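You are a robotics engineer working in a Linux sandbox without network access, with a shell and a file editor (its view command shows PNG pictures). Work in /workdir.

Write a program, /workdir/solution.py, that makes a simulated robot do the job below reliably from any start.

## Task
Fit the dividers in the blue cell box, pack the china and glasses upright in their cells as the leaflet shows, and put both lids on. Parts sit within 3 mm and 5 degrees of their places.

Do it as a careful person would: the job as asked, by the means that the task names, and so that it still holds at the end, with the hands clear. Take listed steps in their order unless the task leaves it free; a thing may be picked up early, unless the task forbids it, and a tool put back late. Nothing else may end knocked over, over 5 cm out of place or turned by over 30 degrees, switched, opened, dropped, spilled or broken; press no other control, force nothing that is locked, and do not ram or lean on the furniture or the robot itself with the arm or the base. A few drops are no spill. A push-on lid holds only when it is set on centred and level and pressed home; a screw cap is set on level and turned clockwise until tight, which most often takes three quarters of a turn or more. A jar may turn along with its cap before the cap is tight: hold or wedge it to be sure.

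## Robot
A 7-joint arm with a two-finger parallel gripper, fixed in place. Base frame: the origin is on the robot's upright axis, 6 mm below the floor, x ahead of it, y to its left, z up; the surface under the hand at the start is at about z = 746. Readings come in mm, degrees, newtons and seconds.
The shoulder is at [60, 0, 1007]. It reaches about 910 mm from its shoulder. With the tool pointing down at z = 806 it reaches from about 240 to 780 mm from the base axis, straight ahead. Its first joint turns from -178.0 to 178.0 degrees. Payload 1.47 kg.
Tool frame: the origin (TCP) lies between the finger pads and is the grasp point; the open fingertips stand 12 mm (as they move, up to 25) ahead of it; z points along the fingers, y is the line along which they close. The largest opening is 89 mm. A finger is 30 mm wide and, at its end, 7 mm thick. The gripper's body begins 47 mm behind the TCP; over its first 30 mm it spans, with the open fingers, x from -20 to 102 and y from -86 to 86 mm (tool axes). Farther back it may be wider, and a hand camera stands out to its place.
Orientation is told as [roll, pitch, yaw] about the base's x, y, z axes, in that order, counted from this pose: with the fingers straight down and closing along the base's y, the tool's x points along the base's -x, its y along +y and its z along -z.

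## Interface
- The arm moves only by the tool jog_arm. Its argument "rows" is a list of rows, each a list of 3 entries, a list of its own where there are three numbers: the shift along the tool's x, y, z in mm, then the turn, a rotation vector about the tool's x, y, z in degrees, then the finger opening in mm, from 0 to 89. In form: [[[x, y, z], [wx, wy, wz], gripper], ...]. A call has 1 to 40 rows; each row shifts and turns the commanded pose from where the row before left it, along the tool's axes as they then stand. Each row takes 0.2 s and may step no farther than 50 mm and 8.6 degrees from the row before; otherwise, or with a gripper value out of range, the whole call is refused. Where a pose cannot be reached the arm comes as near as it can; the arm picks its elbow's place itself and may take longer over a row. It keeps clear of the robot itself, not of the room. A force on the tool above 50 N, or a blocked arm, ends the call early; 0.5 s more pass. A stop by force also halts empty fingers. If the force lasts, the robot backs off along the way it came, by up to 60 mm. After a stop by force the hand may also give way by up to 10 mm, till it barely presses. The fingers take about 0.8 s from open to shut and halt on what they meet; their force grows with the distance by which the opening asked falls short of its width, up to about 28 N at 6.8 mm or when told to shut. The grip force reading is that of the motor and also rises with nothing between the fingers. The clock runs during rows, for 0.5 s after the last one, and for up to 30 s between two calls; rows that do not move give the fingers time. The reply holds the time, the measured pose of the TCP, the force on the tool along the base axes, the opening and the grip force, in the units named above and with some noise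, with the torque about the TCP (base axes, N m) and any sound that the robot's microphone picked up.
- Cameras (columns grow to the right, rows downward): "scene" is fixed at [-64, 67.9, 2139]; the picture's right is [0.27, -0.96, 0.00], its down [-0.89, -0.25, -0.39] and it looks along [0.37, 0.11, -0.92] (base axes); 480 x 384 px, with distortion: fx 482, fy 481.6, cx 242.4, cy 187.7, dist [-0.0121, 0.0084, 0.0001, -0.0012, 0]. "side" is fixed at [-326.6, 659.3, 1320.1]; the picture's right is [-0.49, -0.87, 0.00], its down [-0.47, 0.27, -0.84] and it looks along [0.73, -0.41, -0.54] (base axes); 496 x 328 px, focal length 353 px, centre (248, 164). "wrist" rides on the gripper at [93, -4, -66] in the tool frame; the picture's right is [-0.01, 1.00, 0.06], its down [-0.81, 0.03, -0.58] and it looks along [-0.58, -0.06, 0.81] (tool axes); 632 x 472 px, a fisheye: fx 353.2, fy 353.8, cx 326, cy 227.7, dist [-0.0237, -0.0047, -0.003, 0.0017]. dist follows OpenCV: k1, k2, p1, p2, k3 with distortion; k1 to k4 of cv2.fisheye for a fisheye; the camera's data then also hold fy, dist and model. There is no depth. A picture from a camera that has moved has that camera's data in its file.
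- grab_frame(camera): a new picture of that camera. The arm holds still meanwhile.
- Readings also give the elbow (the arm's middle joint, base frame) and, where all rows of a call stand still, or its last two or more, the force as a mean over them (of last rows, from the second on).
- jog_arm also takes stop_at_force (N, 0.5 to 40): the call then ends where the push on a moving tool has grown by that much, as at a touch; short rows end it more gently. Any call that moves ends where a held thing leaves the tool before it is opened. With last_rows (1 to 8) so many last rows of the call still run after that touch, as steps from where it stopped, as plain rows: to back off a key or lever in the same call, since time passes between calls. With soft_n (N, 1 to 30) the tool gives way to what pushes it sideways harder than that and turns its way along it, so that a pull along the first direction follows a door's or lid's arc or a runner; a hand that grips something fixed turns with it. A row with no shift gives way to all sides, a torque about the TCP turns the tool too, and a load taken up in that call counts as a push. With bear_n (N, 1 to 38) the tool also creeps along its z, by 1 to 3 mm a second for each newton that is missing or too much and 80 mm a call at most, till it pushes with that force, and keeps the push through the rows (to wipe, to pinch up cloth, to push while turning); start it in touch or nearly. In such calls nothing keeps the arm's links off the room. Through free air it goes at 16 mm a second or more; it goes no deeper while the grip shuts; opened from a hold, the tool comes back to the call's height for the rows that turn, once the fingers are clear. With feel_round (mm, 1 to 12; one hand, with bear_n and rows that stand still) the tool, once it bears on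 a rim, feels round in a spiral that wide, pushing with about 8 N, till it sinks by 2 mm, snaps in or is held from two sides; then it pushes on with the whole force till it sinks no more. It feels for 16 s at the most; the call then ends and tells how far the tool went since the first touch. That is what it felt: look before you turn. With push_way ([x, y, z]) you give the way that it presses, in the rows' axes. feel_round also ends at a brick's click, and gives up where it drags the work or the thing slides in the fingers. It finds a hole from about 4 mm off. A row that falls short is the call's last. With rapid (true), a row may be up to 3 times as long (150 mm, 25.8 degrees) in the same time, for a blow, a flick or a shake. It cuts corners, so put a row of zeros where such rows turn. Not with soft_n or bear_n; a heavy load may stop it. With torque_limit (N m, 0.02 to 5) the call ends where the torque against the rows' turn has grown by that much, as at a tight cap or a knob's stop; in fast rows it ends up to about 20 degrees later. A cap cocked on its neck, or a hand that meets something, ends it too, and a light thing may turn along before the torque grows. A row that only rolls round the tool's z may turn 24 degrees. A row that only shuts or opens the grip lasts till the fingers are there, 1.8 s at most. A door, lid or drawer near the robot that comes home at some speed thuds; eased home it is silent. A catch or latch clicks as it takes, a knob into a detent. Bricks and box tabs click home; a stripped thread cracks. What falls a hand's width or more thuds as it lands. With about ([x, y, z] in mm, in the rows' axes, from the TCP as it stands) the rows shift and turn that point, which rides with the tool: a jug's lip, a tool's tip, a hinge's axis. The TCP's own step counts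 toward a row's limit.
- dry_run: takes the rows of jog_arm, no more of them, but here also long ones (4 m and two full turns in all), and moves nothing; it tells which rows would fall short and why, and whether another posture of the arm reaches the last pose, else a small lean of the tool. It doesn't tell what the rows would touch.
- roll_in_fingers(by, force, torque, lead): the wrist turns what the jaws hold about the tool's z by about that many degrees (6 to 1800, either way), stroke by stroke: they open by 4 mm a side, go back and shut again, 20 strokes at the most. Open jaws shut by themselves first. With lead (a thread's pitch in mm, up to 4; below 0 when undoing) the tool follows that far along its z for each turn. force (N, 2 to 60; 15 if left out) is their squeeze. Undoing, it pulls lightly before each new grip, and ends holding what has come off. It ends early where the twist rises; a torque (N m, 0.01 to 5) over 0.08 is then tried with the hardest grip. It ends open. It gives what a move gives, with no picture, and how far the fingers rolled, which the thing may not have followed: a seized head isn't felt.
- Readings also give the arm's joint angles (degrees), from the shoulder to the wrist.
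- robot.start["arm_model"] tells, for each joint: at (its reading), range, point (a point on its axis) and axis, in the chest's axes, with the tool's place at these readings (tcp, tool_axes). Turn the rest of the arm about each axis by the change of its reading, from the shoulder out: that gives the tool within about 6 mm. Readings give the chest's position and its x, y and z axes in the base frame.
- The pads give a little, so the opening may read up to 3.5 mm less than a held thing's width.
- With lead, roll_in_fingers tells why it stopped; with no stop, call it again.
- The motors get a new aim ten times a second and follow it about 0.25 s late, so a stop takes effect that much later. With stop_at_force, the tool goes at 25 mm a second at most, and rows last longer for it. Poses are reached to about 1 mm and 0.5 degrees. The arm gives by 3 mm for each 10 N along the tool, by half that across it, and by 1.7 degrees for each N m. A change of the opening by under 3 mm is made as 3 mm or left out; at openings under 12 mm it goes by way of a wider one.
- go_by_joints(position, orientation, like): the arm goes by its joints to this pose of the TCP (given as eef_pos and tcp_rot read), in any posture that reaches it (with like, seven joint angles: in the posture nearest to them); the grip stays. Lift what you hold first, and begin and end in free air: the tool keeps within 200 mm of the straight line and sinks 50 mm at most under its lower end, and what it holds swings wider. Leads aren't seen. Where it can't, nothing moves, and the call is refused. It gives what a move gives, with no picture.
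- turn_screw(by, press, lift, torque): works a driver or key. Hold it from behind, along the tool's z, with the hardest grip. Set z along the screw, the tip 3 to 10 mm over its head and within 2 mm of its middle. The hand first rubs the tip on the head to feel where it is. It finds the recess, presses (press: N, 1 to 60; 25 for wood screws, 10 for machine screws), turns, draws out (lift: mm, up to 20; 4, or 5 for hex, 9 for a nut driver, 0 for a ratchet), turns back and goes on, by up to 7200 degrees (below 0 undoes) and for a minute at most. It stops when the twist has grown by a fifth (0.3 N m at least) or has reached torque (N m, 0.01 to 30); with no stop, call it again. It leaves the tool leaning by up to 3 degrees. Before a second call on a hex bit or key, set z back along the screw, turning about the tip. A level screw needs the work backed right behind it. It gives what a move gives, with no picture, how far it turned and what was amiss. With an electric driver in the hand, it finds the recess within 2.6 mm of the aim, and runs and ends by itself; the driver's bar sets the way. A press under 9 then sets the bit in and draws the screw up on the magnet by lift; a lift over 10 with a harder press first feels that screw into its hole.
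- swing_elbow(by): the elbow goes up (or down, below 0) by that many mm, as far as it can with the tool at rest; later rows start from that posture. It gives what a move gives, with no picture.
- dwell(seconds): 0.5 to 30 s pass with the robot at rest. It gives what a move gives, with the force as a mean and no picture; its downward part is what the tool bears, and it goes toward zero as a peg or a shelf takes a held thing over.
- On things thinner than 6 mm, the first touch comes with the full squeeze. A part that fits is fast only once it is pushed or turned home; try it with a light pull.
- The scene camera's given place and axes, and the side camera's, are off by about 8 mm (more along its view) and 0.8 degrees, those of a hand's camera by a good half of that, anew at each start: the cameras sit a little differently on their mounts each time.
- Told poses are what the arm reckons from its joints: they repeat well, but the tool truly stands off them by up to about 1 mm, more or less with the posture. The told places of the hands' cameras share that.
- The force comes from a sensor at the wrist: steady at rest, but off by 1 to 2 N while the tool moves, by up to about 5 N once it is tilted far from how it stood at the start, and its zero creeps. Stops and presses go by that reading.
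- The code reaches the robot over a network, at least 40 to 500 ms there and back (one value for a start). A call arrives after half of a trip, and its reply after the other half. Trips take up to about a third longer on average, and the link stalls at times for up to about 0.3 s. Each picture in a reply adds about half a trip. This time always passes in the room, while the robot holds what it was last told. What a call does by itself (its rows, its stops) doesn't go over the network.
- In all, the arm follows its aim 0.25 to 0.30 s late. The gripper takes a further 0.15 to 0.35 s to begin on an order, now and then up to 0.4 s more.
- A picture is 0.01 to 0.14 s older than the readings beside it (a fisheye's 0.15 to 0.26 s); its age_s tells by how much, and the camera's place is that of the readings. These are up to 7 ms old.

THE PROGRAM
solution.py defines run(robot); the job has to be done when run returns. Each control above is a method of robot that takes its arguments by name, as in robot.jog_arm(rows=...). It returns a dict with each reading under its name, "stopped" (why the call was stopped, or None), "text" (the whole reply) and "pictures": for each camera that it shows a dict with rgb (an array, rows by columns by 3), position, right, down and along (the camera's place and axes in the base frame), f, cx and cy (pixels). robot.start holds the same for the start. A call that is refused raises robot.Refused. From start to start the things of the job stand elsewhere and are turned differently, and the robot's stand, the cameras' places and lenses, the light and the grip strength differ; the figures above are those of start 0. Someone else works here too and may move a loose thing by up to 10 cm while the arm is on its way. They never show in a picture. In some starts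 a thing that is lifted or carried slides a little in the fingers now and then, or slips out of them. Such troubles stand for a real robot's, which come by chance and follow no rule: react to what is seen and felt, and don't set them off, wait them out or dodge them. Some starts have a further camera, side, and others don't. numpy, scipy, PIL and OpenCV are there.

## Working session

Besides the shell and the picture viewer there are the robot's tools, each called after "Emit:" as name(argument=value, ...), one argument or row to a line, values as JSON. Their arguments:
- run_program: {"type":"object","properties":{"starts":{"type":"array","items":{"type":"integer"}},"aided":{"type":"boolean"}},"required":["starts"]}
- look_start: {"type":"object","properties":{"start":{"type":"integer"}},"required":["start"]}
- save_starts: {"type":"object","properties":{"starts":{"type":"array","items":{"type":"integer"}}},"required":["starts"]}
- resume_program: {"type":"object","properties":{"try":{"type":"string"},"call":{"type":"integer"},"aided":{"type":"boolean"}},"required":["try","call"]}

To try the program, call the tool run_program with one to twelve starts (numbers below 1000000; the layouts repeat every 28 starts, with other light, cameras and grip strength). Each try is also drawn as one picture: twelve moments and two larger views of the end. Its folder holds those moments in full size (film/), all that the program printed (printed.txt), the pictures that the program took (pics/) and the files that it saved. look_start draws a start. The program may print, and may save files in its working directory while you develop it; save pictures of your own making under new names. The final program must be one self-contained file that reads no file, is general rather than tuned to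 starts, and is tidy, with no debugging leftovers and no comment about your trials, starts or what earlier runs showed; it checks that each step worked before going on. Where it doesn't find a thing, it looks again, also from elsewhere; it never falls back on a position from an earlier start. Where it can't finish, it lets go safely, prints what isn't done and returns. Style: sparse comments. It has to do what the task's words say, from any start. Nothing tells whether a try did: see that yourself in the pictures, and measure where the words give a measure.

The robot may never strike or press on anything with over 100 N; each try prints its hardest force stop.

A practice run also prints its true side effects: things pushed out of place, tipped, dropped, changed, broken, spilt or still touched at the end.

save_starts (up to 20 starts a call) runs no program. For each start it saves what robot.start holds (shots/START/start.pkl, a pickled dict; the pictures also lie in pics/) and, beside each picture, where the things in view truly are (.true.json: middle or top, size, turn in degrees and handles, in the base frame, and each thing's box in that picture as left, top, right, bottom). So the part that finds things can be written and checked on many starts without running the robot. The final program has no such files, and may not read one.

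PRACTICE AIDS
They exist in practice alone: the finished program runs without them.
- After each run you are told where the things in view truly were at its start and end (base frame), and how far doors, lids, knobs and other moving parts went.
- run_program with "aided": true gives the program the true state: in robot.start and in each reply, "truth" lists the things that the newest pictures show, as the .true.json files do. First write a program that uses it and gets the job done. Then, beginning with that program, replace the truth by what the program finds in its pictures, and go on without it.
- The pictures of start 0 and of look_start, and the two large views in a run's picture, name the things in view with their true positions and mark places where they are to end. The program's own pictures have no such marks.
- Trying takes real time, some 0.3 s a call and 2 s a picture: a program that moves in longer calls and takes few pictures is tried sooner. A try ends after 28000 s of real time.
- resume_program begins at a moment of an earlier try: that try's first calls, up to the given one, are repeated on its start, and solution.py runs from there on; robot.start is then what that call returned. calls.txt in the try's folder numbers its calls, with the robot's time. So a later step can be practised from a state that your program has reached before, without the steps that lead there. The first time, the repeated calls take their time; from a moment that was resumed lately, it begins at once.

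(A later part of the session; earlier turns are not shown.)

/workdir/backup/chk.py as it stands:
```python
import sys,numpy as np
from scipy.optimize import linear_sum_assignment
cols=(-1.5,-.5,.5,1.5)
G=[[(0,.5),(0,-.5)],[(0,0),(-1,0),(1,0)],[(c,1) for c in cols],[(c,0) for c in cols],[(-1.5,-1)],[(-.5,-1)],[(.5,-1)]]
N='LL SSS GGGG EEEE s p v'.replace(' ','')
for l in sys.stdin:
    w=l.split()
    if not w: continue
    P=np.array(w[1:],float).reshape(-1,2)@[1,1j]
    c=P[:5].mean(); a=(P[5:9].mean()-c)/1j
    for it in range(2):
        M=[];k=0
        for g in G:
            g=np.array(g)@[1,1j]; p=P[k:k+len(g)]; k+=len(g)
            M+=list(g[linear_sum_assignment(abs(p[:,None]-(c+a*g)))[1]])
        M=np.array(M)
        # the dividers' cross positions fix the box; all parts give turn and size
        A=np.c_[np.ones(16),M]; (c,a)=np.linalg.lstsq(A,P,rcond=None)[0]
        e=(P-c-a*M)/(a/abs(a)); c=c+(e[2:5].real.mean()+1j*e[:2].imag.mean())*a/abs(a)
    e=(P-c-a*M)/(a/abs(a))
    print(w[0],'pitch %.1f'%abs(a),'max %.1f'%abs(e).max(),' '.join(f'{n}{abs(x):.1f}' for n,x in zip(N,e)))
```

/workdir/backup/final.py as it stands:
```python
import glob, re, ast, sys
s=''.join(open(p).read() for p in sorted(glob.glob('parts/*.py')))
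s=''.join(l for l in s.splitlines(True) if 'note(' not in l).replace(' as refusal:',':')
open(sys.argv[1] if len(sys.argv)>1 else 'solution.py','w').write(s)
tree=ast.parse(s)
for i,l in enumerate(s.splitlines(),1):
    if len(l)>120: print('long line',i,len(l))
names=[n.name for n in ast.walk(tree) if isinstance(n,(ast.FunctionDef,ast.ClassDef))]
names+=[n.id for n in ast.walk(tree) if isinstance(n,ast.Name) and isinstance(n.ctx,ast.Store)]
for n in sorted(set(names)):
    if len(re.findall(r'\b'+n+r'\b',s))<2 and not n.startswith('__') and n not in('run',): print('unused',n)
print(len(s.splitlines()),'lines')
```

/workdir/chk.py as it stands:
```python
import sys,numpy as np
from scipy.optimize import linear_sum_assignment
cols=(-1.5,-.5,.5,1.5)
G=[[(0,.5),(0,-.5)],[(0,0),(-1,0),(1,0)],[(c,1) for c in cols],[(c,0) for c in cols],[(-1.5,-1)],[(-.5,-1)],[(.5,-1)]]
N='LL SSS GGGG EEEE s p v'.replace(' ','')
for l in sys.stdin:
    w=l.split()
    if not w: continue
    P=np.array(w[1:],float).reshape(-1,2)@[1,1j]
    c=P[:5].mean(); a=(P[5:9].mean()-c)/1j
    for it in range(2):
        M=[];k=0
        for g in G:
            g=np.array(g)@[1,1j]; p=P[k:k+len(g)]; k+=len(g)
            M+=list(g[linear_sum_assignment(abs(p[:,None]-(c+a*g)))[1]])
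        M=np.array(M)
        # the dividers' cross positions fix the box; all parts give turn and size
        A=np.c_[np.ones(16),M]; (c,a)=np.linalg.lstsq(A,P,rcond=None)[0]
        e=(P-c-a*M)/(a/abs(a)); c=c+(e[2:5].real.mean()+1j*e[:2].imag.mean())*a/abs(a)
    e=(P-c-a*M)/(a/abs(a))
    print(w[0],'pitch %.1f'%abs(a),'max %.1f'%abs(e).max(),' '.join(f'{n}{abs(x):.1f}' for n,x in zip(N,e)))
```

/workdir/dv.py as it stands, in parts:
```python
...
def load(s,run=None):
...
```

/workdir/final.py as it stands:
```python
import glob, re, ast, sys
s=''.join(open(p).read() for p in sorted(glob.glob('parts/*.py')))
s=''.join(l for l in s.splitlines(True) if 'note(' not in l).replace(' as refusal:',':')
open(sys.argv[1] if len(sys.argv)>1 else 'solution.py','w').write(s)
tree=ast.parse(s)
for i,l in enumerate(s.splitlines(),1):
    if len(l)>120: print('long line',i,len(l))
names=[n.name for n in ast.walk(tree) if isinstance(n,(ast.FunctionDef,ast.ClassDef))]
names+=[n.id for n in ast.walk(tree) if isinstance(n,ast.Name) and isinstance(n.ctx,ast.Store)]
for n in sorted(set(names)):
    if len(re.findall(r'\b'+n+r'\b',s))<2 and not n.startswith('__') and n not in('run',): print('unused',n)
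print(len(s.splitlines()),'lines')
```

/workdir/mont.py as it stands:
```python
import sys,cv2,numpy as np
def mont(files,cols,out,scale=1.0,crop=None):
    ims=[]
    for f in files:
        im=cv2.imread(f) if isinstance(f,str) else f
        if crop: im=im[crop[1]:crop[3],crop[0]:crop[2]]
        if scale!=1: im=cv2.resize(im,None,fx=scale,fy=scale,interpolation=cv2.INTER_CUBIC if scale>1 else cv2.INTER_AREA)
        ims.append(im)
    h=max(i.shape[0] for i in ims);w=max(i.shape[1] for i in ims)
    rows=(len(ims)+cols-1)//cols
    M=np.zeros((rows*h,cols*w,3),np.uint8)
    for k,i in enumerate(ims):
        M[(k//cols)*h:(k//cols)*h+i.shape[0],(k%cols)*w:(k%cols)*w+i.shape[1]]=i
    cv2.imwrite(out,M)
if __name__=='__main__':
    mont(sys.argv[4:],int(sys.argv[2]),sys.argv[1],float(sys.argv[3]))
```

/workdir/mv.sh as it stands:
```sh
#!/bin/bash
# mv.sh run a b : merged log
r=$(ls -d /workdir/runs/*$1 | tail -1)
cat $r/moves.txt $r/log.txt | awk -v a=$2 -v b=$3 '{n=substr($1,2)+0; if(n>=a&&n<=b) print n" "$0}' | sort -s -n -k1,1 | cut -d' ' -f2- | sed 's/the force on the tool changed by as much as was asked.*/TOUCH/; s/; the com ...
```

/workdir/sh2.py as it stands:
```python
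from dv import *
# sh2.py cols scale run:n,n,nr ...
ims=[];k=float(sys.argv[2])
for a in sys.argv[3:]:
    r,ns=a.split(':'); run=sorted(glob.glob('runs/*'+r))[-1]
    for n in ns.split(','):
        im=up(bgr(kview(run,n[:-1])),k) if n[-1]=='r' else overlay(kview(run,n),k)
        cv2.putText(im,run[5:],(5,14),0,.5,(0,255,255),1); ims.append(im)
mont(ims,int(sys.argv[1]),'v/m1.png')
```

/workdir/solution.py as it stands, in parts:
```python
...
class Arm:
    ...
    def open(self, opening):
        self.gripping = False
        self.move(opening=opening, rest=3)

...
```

```bash
cd /workdir && ./mv.sh 040_start144 643 668 170; python3 sh2.py 3 1 040_start144:644,654,668 040_start145:600,610,622
```

```text
#643 t=1069.9 [483.7,536.9,771.0] [-0.1,0.3,171.7] F=[-0.1,0.2,0.0] T=[-0.05,-0.03,-0.04] gap=14.3 gf=26.1 q=[32,62,35,63,-35,64,75.0]  
#644 closed 14.30 14.63 [-0.3 0.0 39.2] [0.0 0.0 38.6] [-0.1 0.1 0.1]
#645 t=1075.0 [483.8,537,876.3] [-0.1,0.3,171.7] F=[-0.2,-0.1,-0.1] T=[0,-0.04,-0.04] gap=14.3 gf=25.8 q=[33,55,36,57,-30,76,73.0]  
#646 hold pot lid [-1.2 0.0 1.6] [-0.0 0.0 0.0] 0.77 0.81 14.30
#647 t=1079.3 [478.4,213.1,875.3] [-0.1,0.1,-149.3] F=[0.1,0.1,-0.3] T=[-0.02,0.02,-0.03] gap=13.5 gf=25.9 q=[-34,14,63,125,-17,50,8.0]  
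#648 t=1080.1 [478.6,212.7,876.4] [-0.1,0.1,-149.4] F=[-0.1,0.2,-0.4] T=[-0.04,-0.02,-0.03] gap=13.5 gf=25.8 q=[-34,14,63,125,-16,50,8.0]  
#649 hold pot lid [0.8 -0.0 0.9] [0.0 0.0 -0.0] 0.71 0.70 13.50
#649 box [-0.2 -0.6 -0.1] 0.06 0.88 0.58
#650 t=1082.4 [478.5,212.8,877.3] [-0.1,0.1,-149.4] F=[-0.1,0.2,-0.4] T=[-0.05,-0.03,-0.04] gap=13.5 gf=25.6 q=[-34,14,64,125,-16,50,8.0]  
#651 t=1083.2 [478.1,212.8,877.1] [-0.4,0.8,-149.4] F=[-0.2,0.2,-0.2] T=[-0.03,-0.02,-0.04] gap=13.5 gf=25.4 q=[-35,13,64,125,-15,49,8.0]  
#652 t=1085.4 [478.8,213.5,841.8] [0,0.5,-149.3] F=[-0.1,0.3,-0.2] T=[-0.05,-0.01,-0.03] gap=13.5 gf=26.2 q=[-30,19,58,126,-22,45,13.0]  
#653 hold pot lid [-0.2 -0.0 2.0] [-0.0 -0.0 0.0] 0.72 0.82 13.50
#653 box [0.1 -0.1 -0.2] 0.00 0.89 0.41
#654 t=1087.5 [479.1,213.3,841.9] [-0.2,0.1,-149.3] F=[-0.2,0.2,-0.2] T=[-0.04,-0.03,-0.03] gap=13.5 gf=26.0 q=[-30,19,58,126,-22,46,12.0]  
#655 t=1088.5 [479,213.2,841.8] [-0.2,0.1,-149.3] F=[-0.3,0.3,-0.1] T=[-0.06,-0.05,-0.03] gap=13.5 gf=25.7 q=[-30,19,58,126,-22,46,12.0]  
#656 t=1090.2 [477.6,212.3,828.4] [0,0.4,-149.3] F=[-0.2,0.3,-0.2] T=[-0.05,-0.04,-0.02] gap=13.5 gf=25.9 q=[-28,20,56,127,-25,44,14.0]  
#657 t=1091.2 [479.1,212.4,828.5] [0,0.5,-149.3] F=[-0.3,0.3,-0.2] T=[-0.06,-0.02,-0.03] gap=13.5 gf=25.8 q=[-28,20,56,127,-25,44,14.0]  
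#658 t=1092.2 [478.8,213.2,827.6] [0,0.4,-149.3] F=[-0.5,-0.1,0.2] T=[-0.04,-0.06,-0.03] gap=13.5 gf=26.2 q=[-28,21,56,127,-25,44,14.0]  
#659 t=1093.6 [478.9,213.3,827.7] [0,0.5,-149.3] F=[-0.2,0.1,0.5] T=[-0.02,-0.04,-0.03] gap=13.5 gf=25.5 q=[-28,21,56,127,-25,44,14.0] row 4: TOUCH
#659 lowered 3 [0.3 0.5 2.6] [-0.2 0.1 0.5] True
#660 t=1095.4 [478.7,213.5,827.7] [0,0.5,-149.3] F=[-0.5,0.1,0.5] T=[-0.03,-0.08,-0.03] gap=13.5 gf=26.1 q=[-28,21,56,127,-25,44,14.0] row 6: TOUCH
#660 lowered 8 [0.1 0.7 2.6] [-0.5 0.1 0.5] True
#661 t=1097.0 [478.8,213.4,827.7] [0,0.5,-149.3] F=[-0.3,0.2,0.2] T=[-0.05,-0.04,-0.04] gap=20.8 gf=0.1 q=[-28,21,56,127,-25,44,14.0]  
#662 t=1098.6 [478.6,213.4,852.2] [0,0.5,-149.3] F=[-0.1,0.2,-0.3] T=[-0.05,-0.03,-0.04] gap=20.8 gf=0.0 q=[-31,17,59,126,-20,46,11.0]  
#663 t=1099.5 [477.8,213.1,862.7] [0,0.5,-149.3] F=[-0.3,0.2,-0.2] T=[-0.04,-0.05,-0.04] gap=20.8 gf=0.0 q=[-32,15,61,126,-18,48,10.0]  
#663 straighten [-31.9 15.2 60.7 125.8 -18.0 47.6 9.5]
#664 t=1101.3 [479.6,212.9,1061.6] [-0.1,-0.2,-153.4] F=[-0.1,0.1,0.2] T=[-0.03,-0.03,-0.04] gap=20.8 gf=0.1 q=[-38,-4,63,103,4,79,-2.0]  
#665 t=1103.5 [479.2,213.8,1062.2] [-0.1,-0.1,-152.9] F=[0,0.1,0.0] T=[-0.03,0,-0.03] gap=20.8 gf=0.0 q=[16,-2,11,103,0,79,-0.0]  
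#666 t=1106.3 [426.6,172.3,889.1] [-0.1,20.1,-143.1] F=[-0.4,0.5,0.0] T=[-0.07,-0.06,-0.06] gap=88.9 gf=0.1 q=[20,-16,5,155,15,22,-24.0]  
#667 t=1107.1 [426.8,172.4,889.3] [0,20.1,-143.2] F=[-0.4,0.3,0.2] T=[-0.05,-0.05,-0.06] gap=88.9 gf=0.0 q=[20,-16,5,155,15,22,-24.0]  
#668 box [-0.3 0.2 -0.1] -0.02 0.93 0.58
#668 placed pot lid [-0.2 0.3 4.0] [0.2 -0.2 -4.0] [0.0 0.0 0.0] 0.98
#668 grip box lid 112.00 [826.9 17.8 828.0 225.9 11.5 39.9 4.2]
```

Emit:
run_program(
  starts=[148,149,150,151,152,153,154,155,156,157,158,159],
)

```text
start 148: the program ran to its end; ended at 1177 s after 685 calls; force stops 0; side effects: none; picture: runs/041_start148/film.png
truly, at the start (base frame, mm): long divider middle [708.0, 122.0, 775.0], turned 147.0 degrees; long divider middle [681.0, 80.0, 775.0], turned 147.0 degrees; short divider middle [694.0, 101.0, 775.0], turned 147.0 degrees; short divider middle [667.0, 59.0, 775.0], turned 147.0 degrees; short divider middle [654.0, 39.0, 775.0], turned 147.0 degrees; cordial glass middle [466.0, 216.0, 785.0], turned 136.0 degrees; cordial glass middle [165.0, 400.0, 785.0], turned 44.0 degrees; cordial glass middle [294.0, 416.0, 785.0], turned 44.0 degrees; cordial glass middle [202.0, 453.0, 785.0], turned 64.0 degrees; egg cup middle [294.0, 588.0, 779.0], turned 107.0 degrees; egg cup middle [523.0, 521.0, 779.0], turned 115.0 degrees; egg cup middle [342.0, 515.0, 779.0], turned -138.0 degrees; egg cup middle [152.0, 488.0, 779.0], turned -60.0 degrees; salt shaker middle [253.0, 314.0, 783.0], turned 105.0 degrees; pepper shaker middle [330.0, 643.0, 783.0], turned -105.0 degrees; posy vase middle [41.0, 535.0, 786.0], turned -91.0 degrees
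truly, at the end (base frame, mm): long divider middle [530.0, 408.0, 774.0], turned 177.0 degrees; long divider middle [527.0, 355.0, 774.0], turned 177.0 degrees; short divider middle [528.0, 381.0, 774.0], turned -93.0 degrees; short divider middle [581.0, 378.0, 774.0], turned -93.0 degrees; short divider middle [475.0, 384.0, 774.0], turned -93.0 degrees; cordial glass middle [560.0, 434.0, 790.0], turned 136.0 degrees; cordial glass middle [451.0, 439.0, 790.0], turned 10.0 degrees; cordial glass middle [506.0, 436.0, 790.0], turned 4.0 degrees; cordial glass middle [612.0, 431.0, 790.0], turned -14.0 degrees; egg cup middle [503.0, 383.0, 783.0], turned 73.0 degrees; egg cup middle [449.0, 386.0, 783.0], turned 157.0 degrees; egg cup middle [555.0, 380.0, 783.0], turned -26.0 degrees; egg cup middle [609.0, 378.0, 783.0], turned -4.0 degrees; salt shaker middle [445.0, 333.0, 788.0], turned 101.0 degrees; pepper shaker middle [499.0, 329.0, 788.0], turned -109.0 degrees; posy vase middle [552.0, 326.0, 791.0], turned -126.0 degrees

start 149: the program ran to its end; ended at 1138 s after 684 calls; force stops 0; side effects: none; picture: runs/041_start149/film.png
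truly, at the start (base frame, mm): long divider middle [566.0, -313.0, 772.0], turned 80.0 degrees; long divider middle [513.0, -304.0, 772.0], turned 80.0 degrees; short divider middle [540.0, -308.0, 772.0], turned 80.0 degrees; short divider middle [487.0, -299.0, 772.0], turned 80.0 degrees; short divider middle [460.0, -295.0, 772.0], turned 80.0 degrees; cordial glass middle [426.0, -22.0, 783.0], turned 59.0 degrees; cordial glass middle [688.0, 419.0, 783.0], turned 25.0 degrees; cordial glass middle [610.0, 298.0, 783.0], turned 23.0 degrees; cordial glass middle [453.0, 363.0, 783.0], turned -138.0 degrees; egg cup middle [784.0, 470.0, 776.0], turned 46.0 degrees; egg cup middle [710.0, 267.0, 776.0], turned -110.0 degrees; egg cup middle [480.0, 180.0, 776.0], turned -39.0 degrees; egg cup middle [415.0, 494.0, 776.0], turned -23.0 degrees; salt shaker middle [584.0, 401.0, 781.0], turned -8.0 degrees; pepper shaker middle [507.0, 495.0, 781.0], turned -160.0 degrees; posy vase middle [397.0, 243.0, 784.0], turned -120.0 degrees
truly, at the end (base frame, mm): long divider middle [618.0, 3.0, 771.0], turned 96.0 degrees; long divider middle [560.0, -3.0, 771.0], turned -84.0 degrees; short divider middle [588.0, 0.0, 771.0], turned -174.0 degrees; short divider middle [595.0, -57.0, 771.0], turned -174.0 degrees; short divider middle [583.0, 59.0, 771.0], turned -174.0 degrees; cordial glass middle [638.0, 94.0, 788.0], turned 75.0 degrees; cordial glass middle [656.0, -80.0, 788.0], turned -65.0 degrees; cordial glass middle [644.0, 34.0, 788.0], turned -57.0 degrees; cordial glass middle [650.0, -22.0, 788.0], turned 126.0 degrees; egg cup middle [598.0, -87.0, 781.0], turned -15.0 degrees; egg cup middle [592.0, -28.0, 781.0], turned -80.0 degrees;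 egg cup middle [581.0, 87.0, 781.0], turned -55.0 degrees; egg cup middle [587.0, 30.0, 781.0], turned -22.0 degrees; salt shaker middle [523.0, 81.0, 786.0], turned -38.0 degrees; pepper shaker middle [528.0, 23.0, 786.0], turned 155.0 degrees; posy vase middle [534.0, -35.0, 789.0], turned -165.0 degrees

start 150: the program ran to its end; ended at 1126 s after 659 calls; force stops 0; side effects: none; picture: runs/041_start150/film.png
truly, at the start (base frame, mm): long divider middle [659.0, 251.0, 761.0], turned 136.0 degrees; long divider middle [618.0, 202.0, 767.0], turned 134.0 degrees; short divider middle [636.0, 220.0, 767.0], turned 134.0 degrees; short divider middle [600.0, 185.0, 767.0], turned 134.0 degrees; short divider middle [582.0, 167.0, 767.0], turned 134.0 degrees; cordial glass middle [229.0, 583.0, 777.0], turned -94.0 degrees; cordial glass middle [179.0, 468.0, 777.0], turned 22.0 degrees; cordial glass middle [128.0, 599.0, 777.0], turned 79.0 degrees; cordial glass middle [146.0, 682.0, 777.0], turned -22.0 degrees; egg cup middle [-69.0, 667.0, 770.0], turned -162.0 degrees; egg cup middle [438.0, 659.0, 770.0], turned 58.0 degrees; egg cup middle [250.0, 528.0, 770.0], turned -10.0 degrees; egg cup middle [112.0, 475.0, 770.0], turned 42.0 degrees; salt shaker middle [403.0, 250.0, 775.0], turned 161.0 degrees; pepper shaker middle [47.0, 628.0, 775.0], turned -103.0 degrees; posy vase middle [340.0, 662.0, 778.0], turned 38.0 degrees
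truly, at the end (base frame, mm): long divider middle [453.0, 471.0, 766.0], turned 150.0 degrees; long divider middle [426.0, 424.0, 766.0], turned 150.0 degrees; short divider middle [440.0, 447.0, 766.0], turned -120.0 degrees; short divider middle [393.0, 474.0, 766.0], turned -120.0 degrees; short divider middle [486.0, 420.0, 766.0], turned -120.0 degrees; cordial glass middle [491.0, 481.0, 782.0], turned -163.0 degrees; cordial glass middle [538.0, 454.0, 782.0], turned -47.0 degrees; cordial glass middle [444.0, 508.0, 782.0], turned 12.0 degrees; cordial glass middle [397.0, 535.0, 782.0], turned -48.0 degrees; egg cup middle [417.0, 462.0, 775.0], turned -155.0 degrees; egg cup middle [509.0, 407.0, 775.0], turned 3.0 degrees; egg cup middle [370.0, 489.0, 775.0], turned -19.0 degrees; egg cup middle [463.0, 433.0, 775.0], turned -116.0 degrees; salt shaker middle [344.0, 442.0, 780.0], turned 178.0 degrees; pepper shaker middle [389.0, 414.0, 780.0], turned -172.0 degrees; posy vase middle [435.0, 386.0, 782.0], turned 15.0 degrees

start 151: the program ran to its end; ended at 1207 s after 703 calls; force stops 0; side effects: none; picture: runs/041_start151/film.png
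truly, at the start (base frame, mm): long divider middle [733.0, -147.0, 771.0], turned 113.0 degrees; long divider middle [688.0, -166.0, 771.0], turned 113.0 degrees; short divider middle [710.0, -157.0, 771.0], turned 113.0 degrees; short divider middle [665.0, -176.0, 771.0], turned 113.0 degrees; short divider middle [643.0, -185.0, 771.0], turned 113.0 degrees; cordial glass middle [405.0, 208.0, 781.0], turned 72.0 degrees; cordial glass middle [406.0, 394.0, 781.0], turned 45.0 degrees; cordial glass middle [432.0, 312.0, 781.0], turned -162.0 degrees; cordial glass middle [331.0, 274.0, 781.0], turned 97.0 degrees; egg cup middle [552.0, 393.0, 774.0], turned -47.0 degrees; egg cup middle [257.0, 494.0, 774.0], turned 54.0 degrees; egg cup middle [365.0, 485.0, 774.0], turned 45.0 degrees; egg cup middle [717.0, 171.0, 774.0], turned -46.0 degrees; salt shaker middle [410.0, 114.0, 779.0], turned -36.0 degrees; pepper shaker middle [434.0, 488.0, 779.0], turned 11.0 degrees; posy vase middle [547.0, 468.0, 781.0], turned -177.0 degrees
truly, at the end (base frame, mm): long divider middle [593.0, 149.0, 770.0], turned 126.0 degrees; long divider middle [550.0, 119.0, 770.0], turned 126.0 degrees; short divider middle [571.0, 134.0, 770.0], turned -144.0 degrees; short divider middle [602.0, 92.0, 770.0], turned -145.0 degrees; short divider middle [541.0, 177.0, 770.0], turned -145.0 degrees; cordial glass middle [600.0, 186.0, 786.0], turned 20.0 degrees; cordial glass middle [630.0, 143.0, 786.0], turned -23.0 degrees; cordial glass middle [569.0, 229.0, 786.0], turned 176.0 degrees; cordial glass middle [661.0, 100.0, 786.0], turned 39.0 degrees; egg cup middle [557.0, 155.0, 779.0], turned -99.0 degrees; egg cup middle [618.0, 70.0, 779.0], turned -29.0 degrees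; egg cup middle [587.0, 113.0, 779.0], turned -114.0 degrees; egg cup middle [526.0, 198.0, 779.0], turned -24.0 degrees; salt shaker middle [485.0, 169.0, 784.0], turned -28.0 degrees; pepper shaker middle [514.0, 124.0, 784.0], turned -42.0 degrees; posy vase middle [545.0, 82.0, 786.0], turned 146.0 degrees

start 152: the program ran to its end; ended at 1267 s after 706 calls; force stops 0; side effects: none; picture: runs/041_start152/film.png
truly, at the start (base frame, mm): long divider middle [670.0, 212.0, 763.0], turned 144.0 degrees; long divider middle [637.0, 167.0, 763.0], turned 144.0 degrees; short divider middle [654.0, 190.0, 763.0], turned 144.0 degrees; short divider middle [621.0, 145.0, 763.0], turned 144.0 degrees; short divider middle [604.0, 123.0, 763.0], turned 144.0 degrees; cordial glass middle [61.0, 729.0, 774.0], turned 176.0 degrees; cordial glass middle [178.0, 573.0, 774.0], turned 143.0 degrees; cordial glass middle [157.0, 475.0, 774.0], turned 58.0 degrees; cordial glass middle [218.0, 657.0, 774.0], turned 119.0 degrees; egg cup middle [64.0, 626.0, 767.0], turned 37.0 degrees; egg cup middle [337.0, 656.0, 767.0], turned -163.0 degrees; egg cup middle [439.0, 662.0, 767.0], turned 103.0 degrees; egg cup middle [301.0, 547.0, 767.0], turned 153.0 degrees; salt shaker middle [224.0, 442.0, 772.0], turned 50.0 degrees; pepper shaker middle [91.0, 521.0, 772.0], turned 152.0 degrees; posy vase middle [364.0, 311.0, 775.0], turned 156.0 degrees
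truly, at the end (base frame, mm): long divider middle [483.0, 461.0, 762.0], turned 144.0 degrees; long divider middle [448.0, 413.0, 762.0], turned 144.0 degrees; short divider middle [466.0, 437.0, 762.0], turned -126.0 degrees; short divider middle [417.0, 472.0, 762.0], turned -126.0 degrees; short divider middle [514.0, 401.0, 762.0], turned -127.0 degrees; cordial glass middle [574.0, 431.0, 780.0], turned 89.0 degrees; cordial glass middle [478.0, 502.0, 780.0], turned 73.0 degrees; cordial glass middle [526.0, 467.0, 780.0], turned -15.0 degrees; cordial glass middle [430.0, 538.0, 780.0], turned 92.0 degrees; egg cup middle [442.0, 454.0, 772.0], turned -50.0 degrees; egg cup middle [489.0, 418.0, 772.0], turned 124.0 degrees; egg cup middle [538.0, 384.0, 772.0], turned 140.0 degrees; egg cup middle [394.0, 491.0, 772.0], turned 141.0 degrees; salt shaker middle [358.0, 443.0, 777.0], turned 37.0 degrees; pepper shaker middle [407.0, 407.0, 777.0], turned 109.0 degrees; posy vase middle [455.0, 370.0, 780.0], turned 160.0 degrees

start 153: the program ran to its end; ended at 1344 s after 778 calls; force stops 0; side effects: none; picture: runs/041_start153/film.png
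truly, at the start (base frame, mm): long divider middle [614.0, 66.0, 771.0], turned 133.0 degrees; long divider middle [563.0, 20.0, 777.0], turned -50.0 degrees; short divider middle [583.0, 36.0, 777.0], turned 130.0 degrees; short divider middle [544.0, 4.0, 777.0], turned 130.0 degrees; short divider middle [525.0, -13.0, 777.0], turned 130.0 degrees; cordial glass middle [227.0, 685.0, 788.0], turned 39.0 degrees; cordial glass middle [205.0, 499.0, 788.0], turned -60.0 degrees; cordial glass middle [286.0, 566.0, 788.0], turned -118.0 degrees; cordial glass middle [249.0, 256.0, 788.0], turned -146.0 degrees; egg cup middle [253.0, 375.0, 781.0], turned 30.0 degrees; egg cup middle [134.0, 462.0, 781.0], turned 169.0 degrees; egg cup middle [301.0, 798.0, 781.0], turned -26.0 degrees; egg cup middle [199.0, 600.0, 781.0], turned -55.0 degrees; salt shaker middle [481.0, 148.0, 785.0], turned -160.0 degrees; pepper shaker middle [31.0, 671.0, 785.0], turned 43.0 degrees; posy vase middle [345.0, 480.0, 788.0], turned 145.0 degrees
truly, at the end (base frame, mm): long divider middle [428.0, 337.0, 776.0], turned 137.0 degrees; long divider middle [391.0, 297.0, 776.0], turned -43.0 degrees; short divider middle [410.0, 317.0, 776.0], turned -133.0 degrees; short divider middle [370.0, 354.0, 776.0], turned 47.0 degrees; short divider middle [449.0, 280.0, 776.0], turned -133.0 degrees; cordial glass middle [507.0, 301.0, 792.0], turned -48.0 degrees; cordial glass middle [468.0, 338.0, 792.0], turned -148.0 degrees; cordial glass middle [427.0, 376.0, 792.0], turned -86.0 degrees; cordial glass middle [387.0, 413.0, 792.0], turned -145.0 degrees; egg cup middle [430.0, 298.0, 786.0], turned -162.0 degrees; egg cup middle [390.0, 335.0, 786.0], turned 6.0 degrees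; egg cup middle [471.0, 261.0, 786.0], turned -123.0 degrees; egg cup middle [350.0, 374.0, 786.0], turned -83.0 degrees; salt shaker middle [313.0, 333.0, 790.0], turned -128.0 degrees; pepper shaker middle [353.0, 295.0, 790.0], turned -29.0 degrees; posy vase middle [393.0, 258.0, 793.0], turned 117.0 degrees

start 154: the program ran to its end; ended at 1410 s after 715 calls; force stops 0; side effects: none; picture: runs/041_start154/film.png
truly, at the start (base frame, mm): long divider middle [609.0, 47.0, 758.0], turned 119.0 degrees; long divider middle [563.0, 22.0, 758.0], turned 119.0 degrees; short divider middle [586.0, 35.0, 758.0], turned 119.0 degrees; short divider middle [540.0, 9.0, 758.0], turned -61.0 degrees; short divider middle [517.0, -3.0, 758.0], turned 119.0 degrees; cordial glass middle [16.0, 616.0, 769.0], turned -179.0 degrees; cordial glass middle [530.0, 437.0, 769.0], turned 8.0 degrees; cordial glass middle [319.0, 397.0, 769.0], turned 36.0 degrees; cordial glass middle [382.0, 735.0, 769.0], turned -7.0 degrees; egg cup middle [289.0, 445.0, 762.0], turned 2.0 degrees; egg cup middle [307.0, 562.0, 762.0], turned 112.0 degrees; egg cup middle [172.0, 414.0, 762.0], turned -76.0 degrees; egg cup middle [214.0, 647.0, 762.0], turned 12.0 degrees; salt shaker middle [163.0, 523.0, 767.0], turned -72.0 degrees; pepper shaker middle [124.0, 637.0, 767.0], turned 60.0 degrees; posy vase middle [434.0, 572.0, 770.0], turned 137.0 degrees
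truly, at the end (base frame, mm): long divider middle [492.0, 320.0, 757.0], turned -51.0 degrees; long divider middle [447.0, 285.0, 757.0], turned 129.0 degrees; short divider middle [469.0, 302.0, 757.0], turned -141.0 degrees; short divider middle [435.0, 346.0, 757.0], turned -141.0 degrees; short divider middle [504.0, 258.0, 757.0], turned -141.0 degrees; cordial glass middle [496.0, 360.0, 774.0], turned -179.0 degrees; cordial glass middle [461.0, 404.0, 774.0], turned 9.0 degrees; cordial glass middle [531.0, 314.0, 774.0], turned -68.0 degrees; cordial glass middle [567.0, 272.0, 774.0], turned -82.0 degrees; egg cup middle [523.0, 236.0, 767.0], turned -73.0 degrees; egg cup middle [452.0, 323.0, 767.0], turned 38.0 degrees; egg cup middle [486.0, 280.0, 767.0], turned -166.0 degrees; egg cup middle [417.0, 369.0, 767.0], turned -34.0 degrees; salt shaker middle [372.0, 334.0, 772.0], turned -93.0 degrees; pepper shaker middle [408.0, 289.0, 772.0], turned 16.0 degrees; posy vase middle [441.0, 245.0, 775.0], turned 108.0 degrees

start 155: the program ran to its end; ended at 1172 s after 673 calls; force stops 0; side effects: none; picture: runs/041_start155/film.png
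truly, at the start (base frame, mm): long divider middle [619.0, 28.0, 774.0], turned 131.0 degrees; long divider middle [582.0, -4.0, 774.0], turned 131.0 degrees; short divider middle [601.0, 12.0, 774.0], turned 131.0 degrees; short divider middle [564.0, -20.0, 774.0], turned 131.0 degrees; short divider middle [545.0, -36.0, 774.0], turned 131.0 degrees; cordial glass middle [180.0, 588.0, 784.0], turned 88.0 degrees; cordial glass middle [344.0, 446.0, 784.0], turned 144.0 degrees; cordial glass middle [353.0, 217.0, 784.0], turned 136.0 degrees; cordial glass middle [213.0, 527.0, 784.0], turned -137.0 degrees; egg cup middle [473.0, 756.0, 777.0], turned -5.0 degrees; egg cup middle [183.0, 412.0, 777.0], turned -120.0 degrees; egg cup middle [146.0, 516.0, 777.0], turned -65.0 degrees; egg cup middle [272.0, 441.0, 777.0], turned 69.0 degrees; salt shaker middle [308.0, 358.0, 782.0], turned -145.0 degrees; pepper shaker middle [99.0, 667.0, 782.0], turned 42.0 degrees; posy vase middle [411.0, 632.0, 784.0], turned 29.0 degrees
truly, at the end (base frame, mm): long divider middle [562.0, 337.0, 773.0], turned -54.0 degrees; long divider middle [519.0, 306.0, 773.0], turned -54.0 degrees; short divider middle [541.0, 322.0, 773.0], turned -143.0 degrees; short divider middle [509.0, 365.0, 773.0], turned -143.0 degrees; short divider middle [572.0, 279.0, 773.0], turned -143.0 degrees; cordial glass middle [568.0, 375.0, 789.0], turned 103.0 degrees; cordial glass middle [600.0, 333.0, 789.0], turned 68.0 degrees; cordial glass middle [537.0, 417.0, 789.0], turned 136.0 degrees; cordial glass middle [632.0, 290.0, 789.0], turned 133.0 degrees; egg cup middle [588.0, 258.0, 782.0], turned -6.0 degrees; egg cup middle [525.0, 342.0, 782.0], turned 75.0 degrees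; egg cup middle [494.0, 386.0, 782.0], turned -110.0 degrees; egg cup middle [558.0, 301.0, 782.0], turned -6.0 degrees; salt shaker middle [450.0, 355.0, 787.0], turned -160.0 degrees; pepper shaker middle [483.0, 311.0, 787.0], turned -33.0 degrees; posy vase middle [514.0, 268.0, 789.0], turned -1.0 degrees

start 156: the program ran to its end; ended at 1087 s after 652 calls; force stops 0; side effects: none; picture: runs/041_start156/film.png
truly, at the start (base frame, mm): long divider middle [591.0, -342.0, 771.0], turned 89.0 degrees; long divider middle [540.0, -341.0, 771.0], turned 89.0 degrees; short divider middle [565.0, -342.0, 771.0], turned 89.0 degrees; short divider middle [514.0, -341.0, 771.0], turned 89.0 degrees; short divider middle [464.0, -330.0, 766.0], turned 86.0 degrees; cordial glass middle [683.0, 140.0, 782.0], turned 90.0 degrees; cordial glass middle [415.0, 149.0, 782.0], turned -173.0 degrees; cordial glass middle [692.0, 376.0, 782.0], turned -105.0 degrees; cordial glass middle [359.0, 400.0, 782.0], turned 0.0 degrees; egg cup middle [668.0, 214.0, 775.0], turned 66.0 degrees; egg cup middle [418.0, 67.0, 775.0], turned 114.0 degrees; egg cup middle [563.0, 243.0, 775.0], turned -23.0 degrees; egg cup middle [525.0, -164.0, 775.0], turned 63.0 degrees; salt shaker middle [393.0, 305.0, 780.0], turned 108.0 degrees; pepper shaker middle [499.0, 571.0, 780.0], turned 125.0 degrees; posy vase middle [375.0, 471.0, 782.0], turned -50.0 degrees
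truly, at the end (base frame, mm): long divider middle [600.0, 28.0, 770.0], turned 101.0 degrees; long divider middle [547.0, 18.0, 770.0], turned 101.0 degrees; short divider middle [584.0, -31.0, 770.0], turned -168.0 degrees; short divider middle [563.0, 76.0, 770.0], turned -169.0 degrees; short divider middle [573.0, 23.0, 770.0], turned -168.0 degrees; cordial glass middle [634.0, 7.0, 787.0], turned 31.0 degrees; cordial glass middle [612.0, 114.0, 787.0], turned 174.0 degrees; cordial glass middle [644.0, -48.0, 787.0], turned 167.0 degrees; cordial glass middle [622.0, 61.0, 787.0], turned -103.0 degrees; egg cup middle [579.0, -4.0, 780.0], turned 9.0 degrees; egg cup middle [590.0, -58.0, 780.0], turned 162.0 degrees; egg cup middle [557.0, 104.0, 780.0], turned -36.0 degrees; egg cup middle [569.0, 50.0, 780.0], turned 140.0 degrees; salt shaker middle [503.0, 91.0, 785.0], turned 81.0 degrees; pepper shaker middle [514.0, 39.0, 785.0], turned 52.0 degrees; posy vase middle [525.0, -15.0, 787.0], turned -109.0 degrees

start 157: the program ran to its end; ended at 1233 s after 670 calls; force stops 0; side effects: none; picture: runs/041_start157/film.png
truly, at the start (base frame, mm): long divider middle [714.0, -167.0, 760.0], turned 136.0 degrees; long divider middle [678.0, -204.0, 760.0], turned 136.0 degrees; short divider middle [696.0, -186.0, 760.0], turned 136.0 degrees; short divider middle [660.0, -223.0, 760.0], turned 136.0 degrees; short divider middle [642.0, -241.0, 760.0], turned -44.0 degrees; cordial glass middle [554.0, 334.0, 771.0], turned -106.0 degrees; cordial glass middle [327.0, 570.0, 771.0], turned -141.0 degrees; cordial glass middle [744.0, 239.0, 771.0], turned 120.0 degrees; cordial glass middle [394.0, 442.0, 771.0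], turned -54.0 degrees; egg cup middle [360.0, 304.0, 764.0], turned 4.0 degrees; egg cup middle [476.0, 383.0, 764.0], turned 17.0 degrees; egg cup middle [680.0, 285.0, 764.0], turned -24.0 degrees; egg cup middle [399.0, 170.0, 764.0], turned 115.0 degrees; salt shaker middle [241.0, 399.0, 769.0], turned 108.0 degrees; pepper shaker middle [277.0, 354.0, 769.0], turned -38.0 degrees; posy vase middle [248.0, 491.0, 771.0], turned 154.0 degrees
truly, at the end (base frame, mm): long divider middle [608.0, 133.0, 759.0], turned 132.0 degrees; long divider middle [567.0, 96.0, 759.0], turned 132.0 degrees; short divider middle [588.0, 114.0, 759.0], turned -138.0 degrees; short divider middle [624.0, 73.0, 759.0], turned -138.0 degrees; short divider middle [550.0, 156.0, 759.0], turned 42.0 degrees; cordial glass middle [648.0, 131.0, 776.0], turned -151.0 degrees; cordial glass middle [611.0, 172.0, 776.0], turned 146.0 degrees; cordial glass middle [685.0, 90.0, 776.0], turned 90.0 degrees; cordial glass middle [575.0, 215.0, 776.0], turned -85.0 degrees; egg cup middle [606.0, 95.0, 769.0], turned 49.0 degrees; egg cup middle [570.0, 136.0, 769.0], turned -25.0 degrees; egg cup middle [532.0, 177.0, 769.0], turned -10.0 degrees; egg cup middle [643.0, 52.0, 769.0], turned -6.0 degrees; salt shaker middle [492.0, 139.0, 774.0], turned 78.0 degrees; pepper shaker middle [528.0, 98.0, 774.0], turned -83.0 degrees; posy vase middle [565.0, 57.0, 776.0], turned 93.0 degrees

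start 158: the program ran to its end; ended at 1248 s after 699 calls; force stops 0; side effects: none; picture: runs/041_start158/film.png
truly, at the start (base frame, mm): long divider middle [678.0, 99.0, 759.0], turned 144.0 degrees; long divider middle [647.0, 56.0, 759.0], turned 144.0 degrees; short divider middle [662.0, 78.0, 759.0], turned 144.0 degrees; short divider middle [632.0, 34.0, 759.0], turned 144.0 degrees; short divider middle [616.0, 13.0, 759.0], turned 144.0 degrees; cordial glass middle [636.0, 505.0, 770.0], turned 49.0 degrees; cordial glass middle [331.0, 767.0, 770.0], turned -177.0 degrees; cordial glass middle [292.0, 704.0, 770.0], turned -113.0 degrees; cordial glass middle [161.0, 551.0, 770.0], turned -170.0 degrees; egg cup middle [416.0, 677.0, 763.0], turned 151.0 degrees; egg cup middle [459.0, 192.0, 763.0], turned 113.0 degrees; egg cup middle [278.0, 455.0, 763.0], turned 11.0 degrees; egg cup middle [404.0, 512.0, 763.0], turned -165.0 degrees; salt shaker middle [372.0, 292.0, 768.0], turned -54.0 degrees; pepper shaker middle [364.0, 562.0, 768.0], turned 92.0 degrees; posy vase middle [481.0, 569.0, 771.0], turned -15.0 degrees
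truly, at the end (base frame, mm): long divider middle [538.0, 397.0, 758.0], turned -53.0 degrees; long divider middle [493.0, 362.0, 758.0], turned -53.0 degrees; short divider middle [515.0, 379.0, 758.0], turned -143.0 degrees; short divider middle [480.0, 424.0, 758.0], turned -143.0 degrees; short divider middle [550.0, 334.0, 758.0], turned -143.0 degrees; cordial glass middle [578.0, 391.0, 775.0], turned -10.0 degrees; cordial glass middle [614.0, 346.0, 775.0], turned 122.0 degrees; cordial glass middle [544.0, 437.0, 775.0], turned -84.0 degrees; cordial glass middle [509.0, 482.0, 775.0], turned 160.0 degrees; egg cup middle [567.0, 311.0, 768.0], turned 75.0 degrees; egg cup middle [464.0, 448.0, 768.0], turned 122.0 degrees; egg cup middle [497.0, 403.0, 768.0], turned 115.0 degrees; egg cup middle [531.0, 356.0, 768.0], turned 29.0 degrees; salt shaker middle [418.0, 413.0, 773.0], turned -35.0 degrees; pepper shaker middle [452.0, 367.0, 773.0], turned 77.0 degrees; posy vase middle [487.0, 322.0, 776.0], turned -30.0 degrees

start 159: the program ran to its end; ended at 1289 s after 716 calls; force stops 0; side effects: none; picture: runs/041_start159/film.png
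truly, at the start (base frame, mm): long divider middle [736.0, -67.0, 771.0], turned 134.0 degrees; long divider middle [699.0, -103.0, 771.0], turned 134.0 degrees; short divider middle [718.0, -85.0, 771.0], turned 134.0 degrees; short divider middle [680.0, -121.0, 771.0], turned 134.0 degrees; short divider middle [661.0, -138.0, 771.0], turned 134.0 degrees; cordial glass middle [486.0, 80.0, 782.0], turned -124.0 degrees; cordial glass middle [279.0, 474.0, 782.0], turned 97.0 degrees; cordial glass middle [476.0, 359.0, 782.0], turned -140.0 degrees; cordial glass middle [162.0, 537.0, 782.0], turned 121.0 degrees; egg cup middle [480.0, 479.0, 775.0], turned 123.0 degrees; egg cup middle [427.0, 161.0, 775.0], turned 65.0 degrees; egg cup middle [358.0, 314.0, 775.0], turned 155.0 degrees; egg cup middle [289.0, 384.0, 775.0], turned -65.0 degrees; salt shaker middle [530.0, 416.0, 780.0], turned -167.0 degrees; pepper shaker middle [309.0, 284.0, 780.0], turned 5.0 degrees; posy vase middle [302.0, 633.0, 782.0], turned 30.0 degrees
truly, at the end (base frame, mm): long divider middle [618.0, 238.0, 770.0], turned 126.0 degrees; long divider middle [573.0, 206.0, 770.0], turned 126.0 degrees; short divider middle [595.0, 222.0, 770.0], turned -144.0 degrees; short divider middle [628.0, 177.0, 770.0], turned -144.0 degrees; short divider middle [563.0, 268.0, 770.0], turned 36.0 degrees; cordial glass middle [593.0, 322.0, 787.0], turned -110.0 degrees; cordial glass middle [626.0, 276.0, 787.0], turned 7.0 degrees; cordial glass middle [691.0, 186.0, 787.0], turned 160.0 degrees; cordial glass middle [658.0, 232.0, 787.0], turned 16.0 degrees; egg cup middle [645.0, 154.0, 780.0], turned 50.0 degrees; egg cup middle [612.0, 199.0, 780.0], turned -56.0 degrees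; egg cup middle [548.0, 290.0, 780.0], turned 141.0 degrees; egg cup middle [578.0, 245.0, 780.0], turned 40.0 degrees; salt shaker middle [502.0, 258.0, 784.0], turned -135.0 degrees; pepper shaker middle [534.0, 211.0, 784.0], turned -11.0 degrees; posy vase middle [566.0, 166.0, 787.0], turned -15.0 degrees
```

```bash
cd /workdir && ls chk.py final.py && cp solution.py final_041.py && cmp solution.py runs/041_start148/solution.py && echo same; python3 chk.py <<'EOF'
148 530 408 527 355 528 381 581 378 475 384 560 434 451 439 506 436 612 431 503 383 449 386 555 380 609 378 445 333 499 329 552 326
149 618 3 560 -3 588 0 595 -57 583 59 638 94 656 -80 644 34 650 -22 598 -87 592 -28 581 87 587 30 523 81 528 23 534 -35
150 453 471 426 424 440 447 393 474 486 420 491 481 538 454 444 508 397 535 417 462 509 407 370 489 463 433 344 442 389 414 435 386
151 593 149 550 119 571 134 602 92 541 177 600 186 630 143 569 229 661 100 557 155 618 70 587 113 526 198 485 169 514 124 545 82
152 483 461 448 413 466 437 417 472 514 401 574 431 478 502 526 467 430 538 442 454 489 418 538 384 394 491 358 443 407 407 455 370
153 428 337 391 297 410 317 370 354 449 280 507 301 468 338 427 376 387 413 430 298 390 335 471 261 350 374 313 333 353 295 393 258
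154 492 320 447 285 469 302 435 346 504 258 496 360 461 404 531 314 567 272 523 236 452 323 486 280 417 369 372 334 408 289 441 245
155 562 337 519 306 541 322 509 365 572 279 568 375 600 333 537 417 632 290 588 258 525 342 494 386 558 301 450 355 483 311 514 268
156 600 28 547 18 584 -31 563 76 573 23 634 7 612 114 644 -48 622 61 579 -4 590 -58 557 104 569 50 503 91 514 39 525 -15
157 608 133 567 96 588 114 624 73 550 156 648 131 611 172 685 90 575 215 606 95 570 136 532 177 643 52 492 139 528 98 565 57
158 538 397 493 362 515 379 480 424 550 334 578 391 614 346 544 437 509 482 567 311 464 448 497 403 531 356 418 413 452 367 487 322
159 618 238 573 206 595 222 628 177 563 268 593 322 626 276 691 186 658 232 645 154 612 199 548 290 578 245 502 258 534 211 566 166
EOF
for r in runs/041_*; do echo "$r: $(cat $r/printed.txt | head -3) | $(ls $r/pics | wc -l) pics | $(ls $r/film | tail -1)"; done; ls runs/041_start148/pics | tail -8; python3 -c "
from PIL import Image; print(Image.open('/workdir/runs/041_start148/film.png').size)"
```

```text
chk.py
final.py
same
148 pitch 53.6 max 2.3 L0.5 L0.5 S0.5 S0.7 S0.7 G2.3 G0.5 G1.8 G0.9 E1.7 E1.2 E0.2 E1.3 s0.5 p0.9 v0.6
149 pitch 58.2 max 1.6 L0.7 L0.7 S1.2 S0.2 S0.4 G0.6 G0.4 G1.6 G0.4 E0.9 E0.3 E1.1 E1.1 s1.0 p0.7 v0.8
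150 pitch 54.1 max 1.5 L0.6 L0.2 S0.3 S0.6 S0.5 G0.9 G1.3 G0.4 G0.2 E1.1 E1.1 E0.7 E0.7 s1.5 p0.3 v1.3
151 pitch 52.5 max 2.3 L0.6 L0.1 S0.4 S0.6 S0.2 G1.1 G0.8 G0.6 G1.4 E1.2 E1.1 E0.5 E0.6 s2.3 p1.5 v1.4
152 pitch 59.8 max 1.4 L0.7 L0.2 S0.3 S0.9 S0.3 G0.6 G0.8 G0.5 G0.6 E0.7 E1.2 E0.8 E0.6 s0.6 p1.0 v1.4
153 pitch 54.7 max 1.3 L0.2 L0.1 S0.4 S0.5 S0.8 G0.0 G1.1 G0.4 G0.2 E0.5 E0.7 E1.3 E1.2 s0.8 p0.9 v0.7
154 pitch 56.6 max 1.9 L0.2 L0.6 S0.7 S0.8 S0.8 G0.6 G0.4 G1.3 G1.2 E0.7 E1.5 E1.2 E0.2 s0.7 p0.4 v1.9
155 pitch 53.3 max 1.9 L0.7 L0.1 S0.7 S0.6 S0.1 G0.8 G1.4 G1.6 G1.5 E0.4 E1.3 E1.3 E1.9 s0.8 p1.4 v0.9
156 pitch 55.0 max 1.7 L0.5 L0.8 S0.5 S0.7 S0.6 G1.2 G1.0 G0.8 G0.4 E0.2 E0.2 E0.5 E0.9 s1.7 p0.3 v0.2
157 pitch 55.5 max 2.0 L0.2 L0.2 S0.7 S0.5 S0.6 G0.6 G0.5 G1.0 G2.0 E1.2 E1.2 E0.3 E0.3 s1.6 p0.5 v0.5
158 pitch 57.3 max 2.0 L0.4 L0.3 S0.7 S1.3 S0.3 G0.6 G0.9 G0.2 G0.5 E0.6 E0.5 E1.4 E2.0 s0.1 p0.8 v0.3
159 pitch 55.9 max 2.1 L0.5 L0.5 S0.4 S0.3 S0.2 G1.4 G2.1 G1.5 G0.9 E1.0 E0.7 E1.5 E1.1 s1.0 p1.7 v1.1
runs/041_start148:  | 342 pics | 11_1177s.png
runs/041_start149:  | 342 pics | 11_1138s.png
runs/041_start150:  | 340 pics | 11_1126s.png
runs/041_start151:  | 346 pics | 11_1207s.png
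runs/041_start152:  | 362 pics | 11_1267s.png
runs/041_start153:  | 388 pics | 11_1344s.png
runs/041_start154:  | 362 pics | 11_1410s.png
runs/041_start155:  | 342 pics | 11_1172s.png
runs/041_start156:  | 332 pics | 11_1087s.png
runs/041_start157:  | 342 pics | 11_1233s.png
runs/041_start158:  | 352 pics | 11_1248s.png
runs/041_start159:  | 364 pics | 11_1289s.png
721_wrist.json
721_wrist.png
725_wrist.json
725_wrist.png
736_wrist.json
736_wrist.png
739_wrist.json
739_wrist.png
(1280, 1000)
```

```bash
cd /workdir && cat > lids.py <<'EOF'
import sys,glob,json,cv2,numpy as np
from mont import mont
A,B=[],[]
for l in sys.stdin:
    w=l.split(); run=sorted(glob.glob(f'runs/*_start{w[0]}'))[-1]
    pe,va=np.array(w[1:5],float).reshape(2,2); pot=2*va-pe
    J=sorted(glob.glob(run+'/pics/*_wrist.json'),key=lambda f:int(f.split('/')[-1].split('_')[0]))
    P=np.array([json.load(open(f))['position'] for f in J])
    d=np.hypot(*(P[:,:2]-pot).T); k=max(i for i in range(len(J)-2) if d[i]<9)
    for L,f in((A,J[k]),(B,J[-1])):
        im=cv2.imread(f[:-4]+'png'); im=np.clip(im*(130/np.percentile(im,70)),0,255).astype(np.uint8)
        im=cv2.resize(im,None,fx=.72,fy=.72,interpolation=cv2.INTER_AREA); cv2.putText(im,w[0]+' '+f.split('/')[-1][:3],(5,16),0,.55,(0,255,255),2); L.append(im)
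mont(A,4,'v/potlids.png'); mont(B,4,'v/boxlids.png')
EOF
python3 lids.py <<'EOF'
148 499 329 552 326
149 528 23 534 -35
150 389 414 435 386
151 514 124 545 82
152 407 407 455 370
153 353 295 393 258
154 408 289 441 245
155 483 311 514 268
156 514 39 525 -15
157 528 98 565 57
158 452 367 487 322
159 534 211 566 166
EOF
ls -la v/potlids.png v/boxlids.png
```

```text
-rw-r--r-- 1 agent agent 2637543 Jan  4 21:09 v/boxlids.png
-rw-r--r-- 1 agent agent 2806876 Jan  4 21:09 v/potlids.png
```

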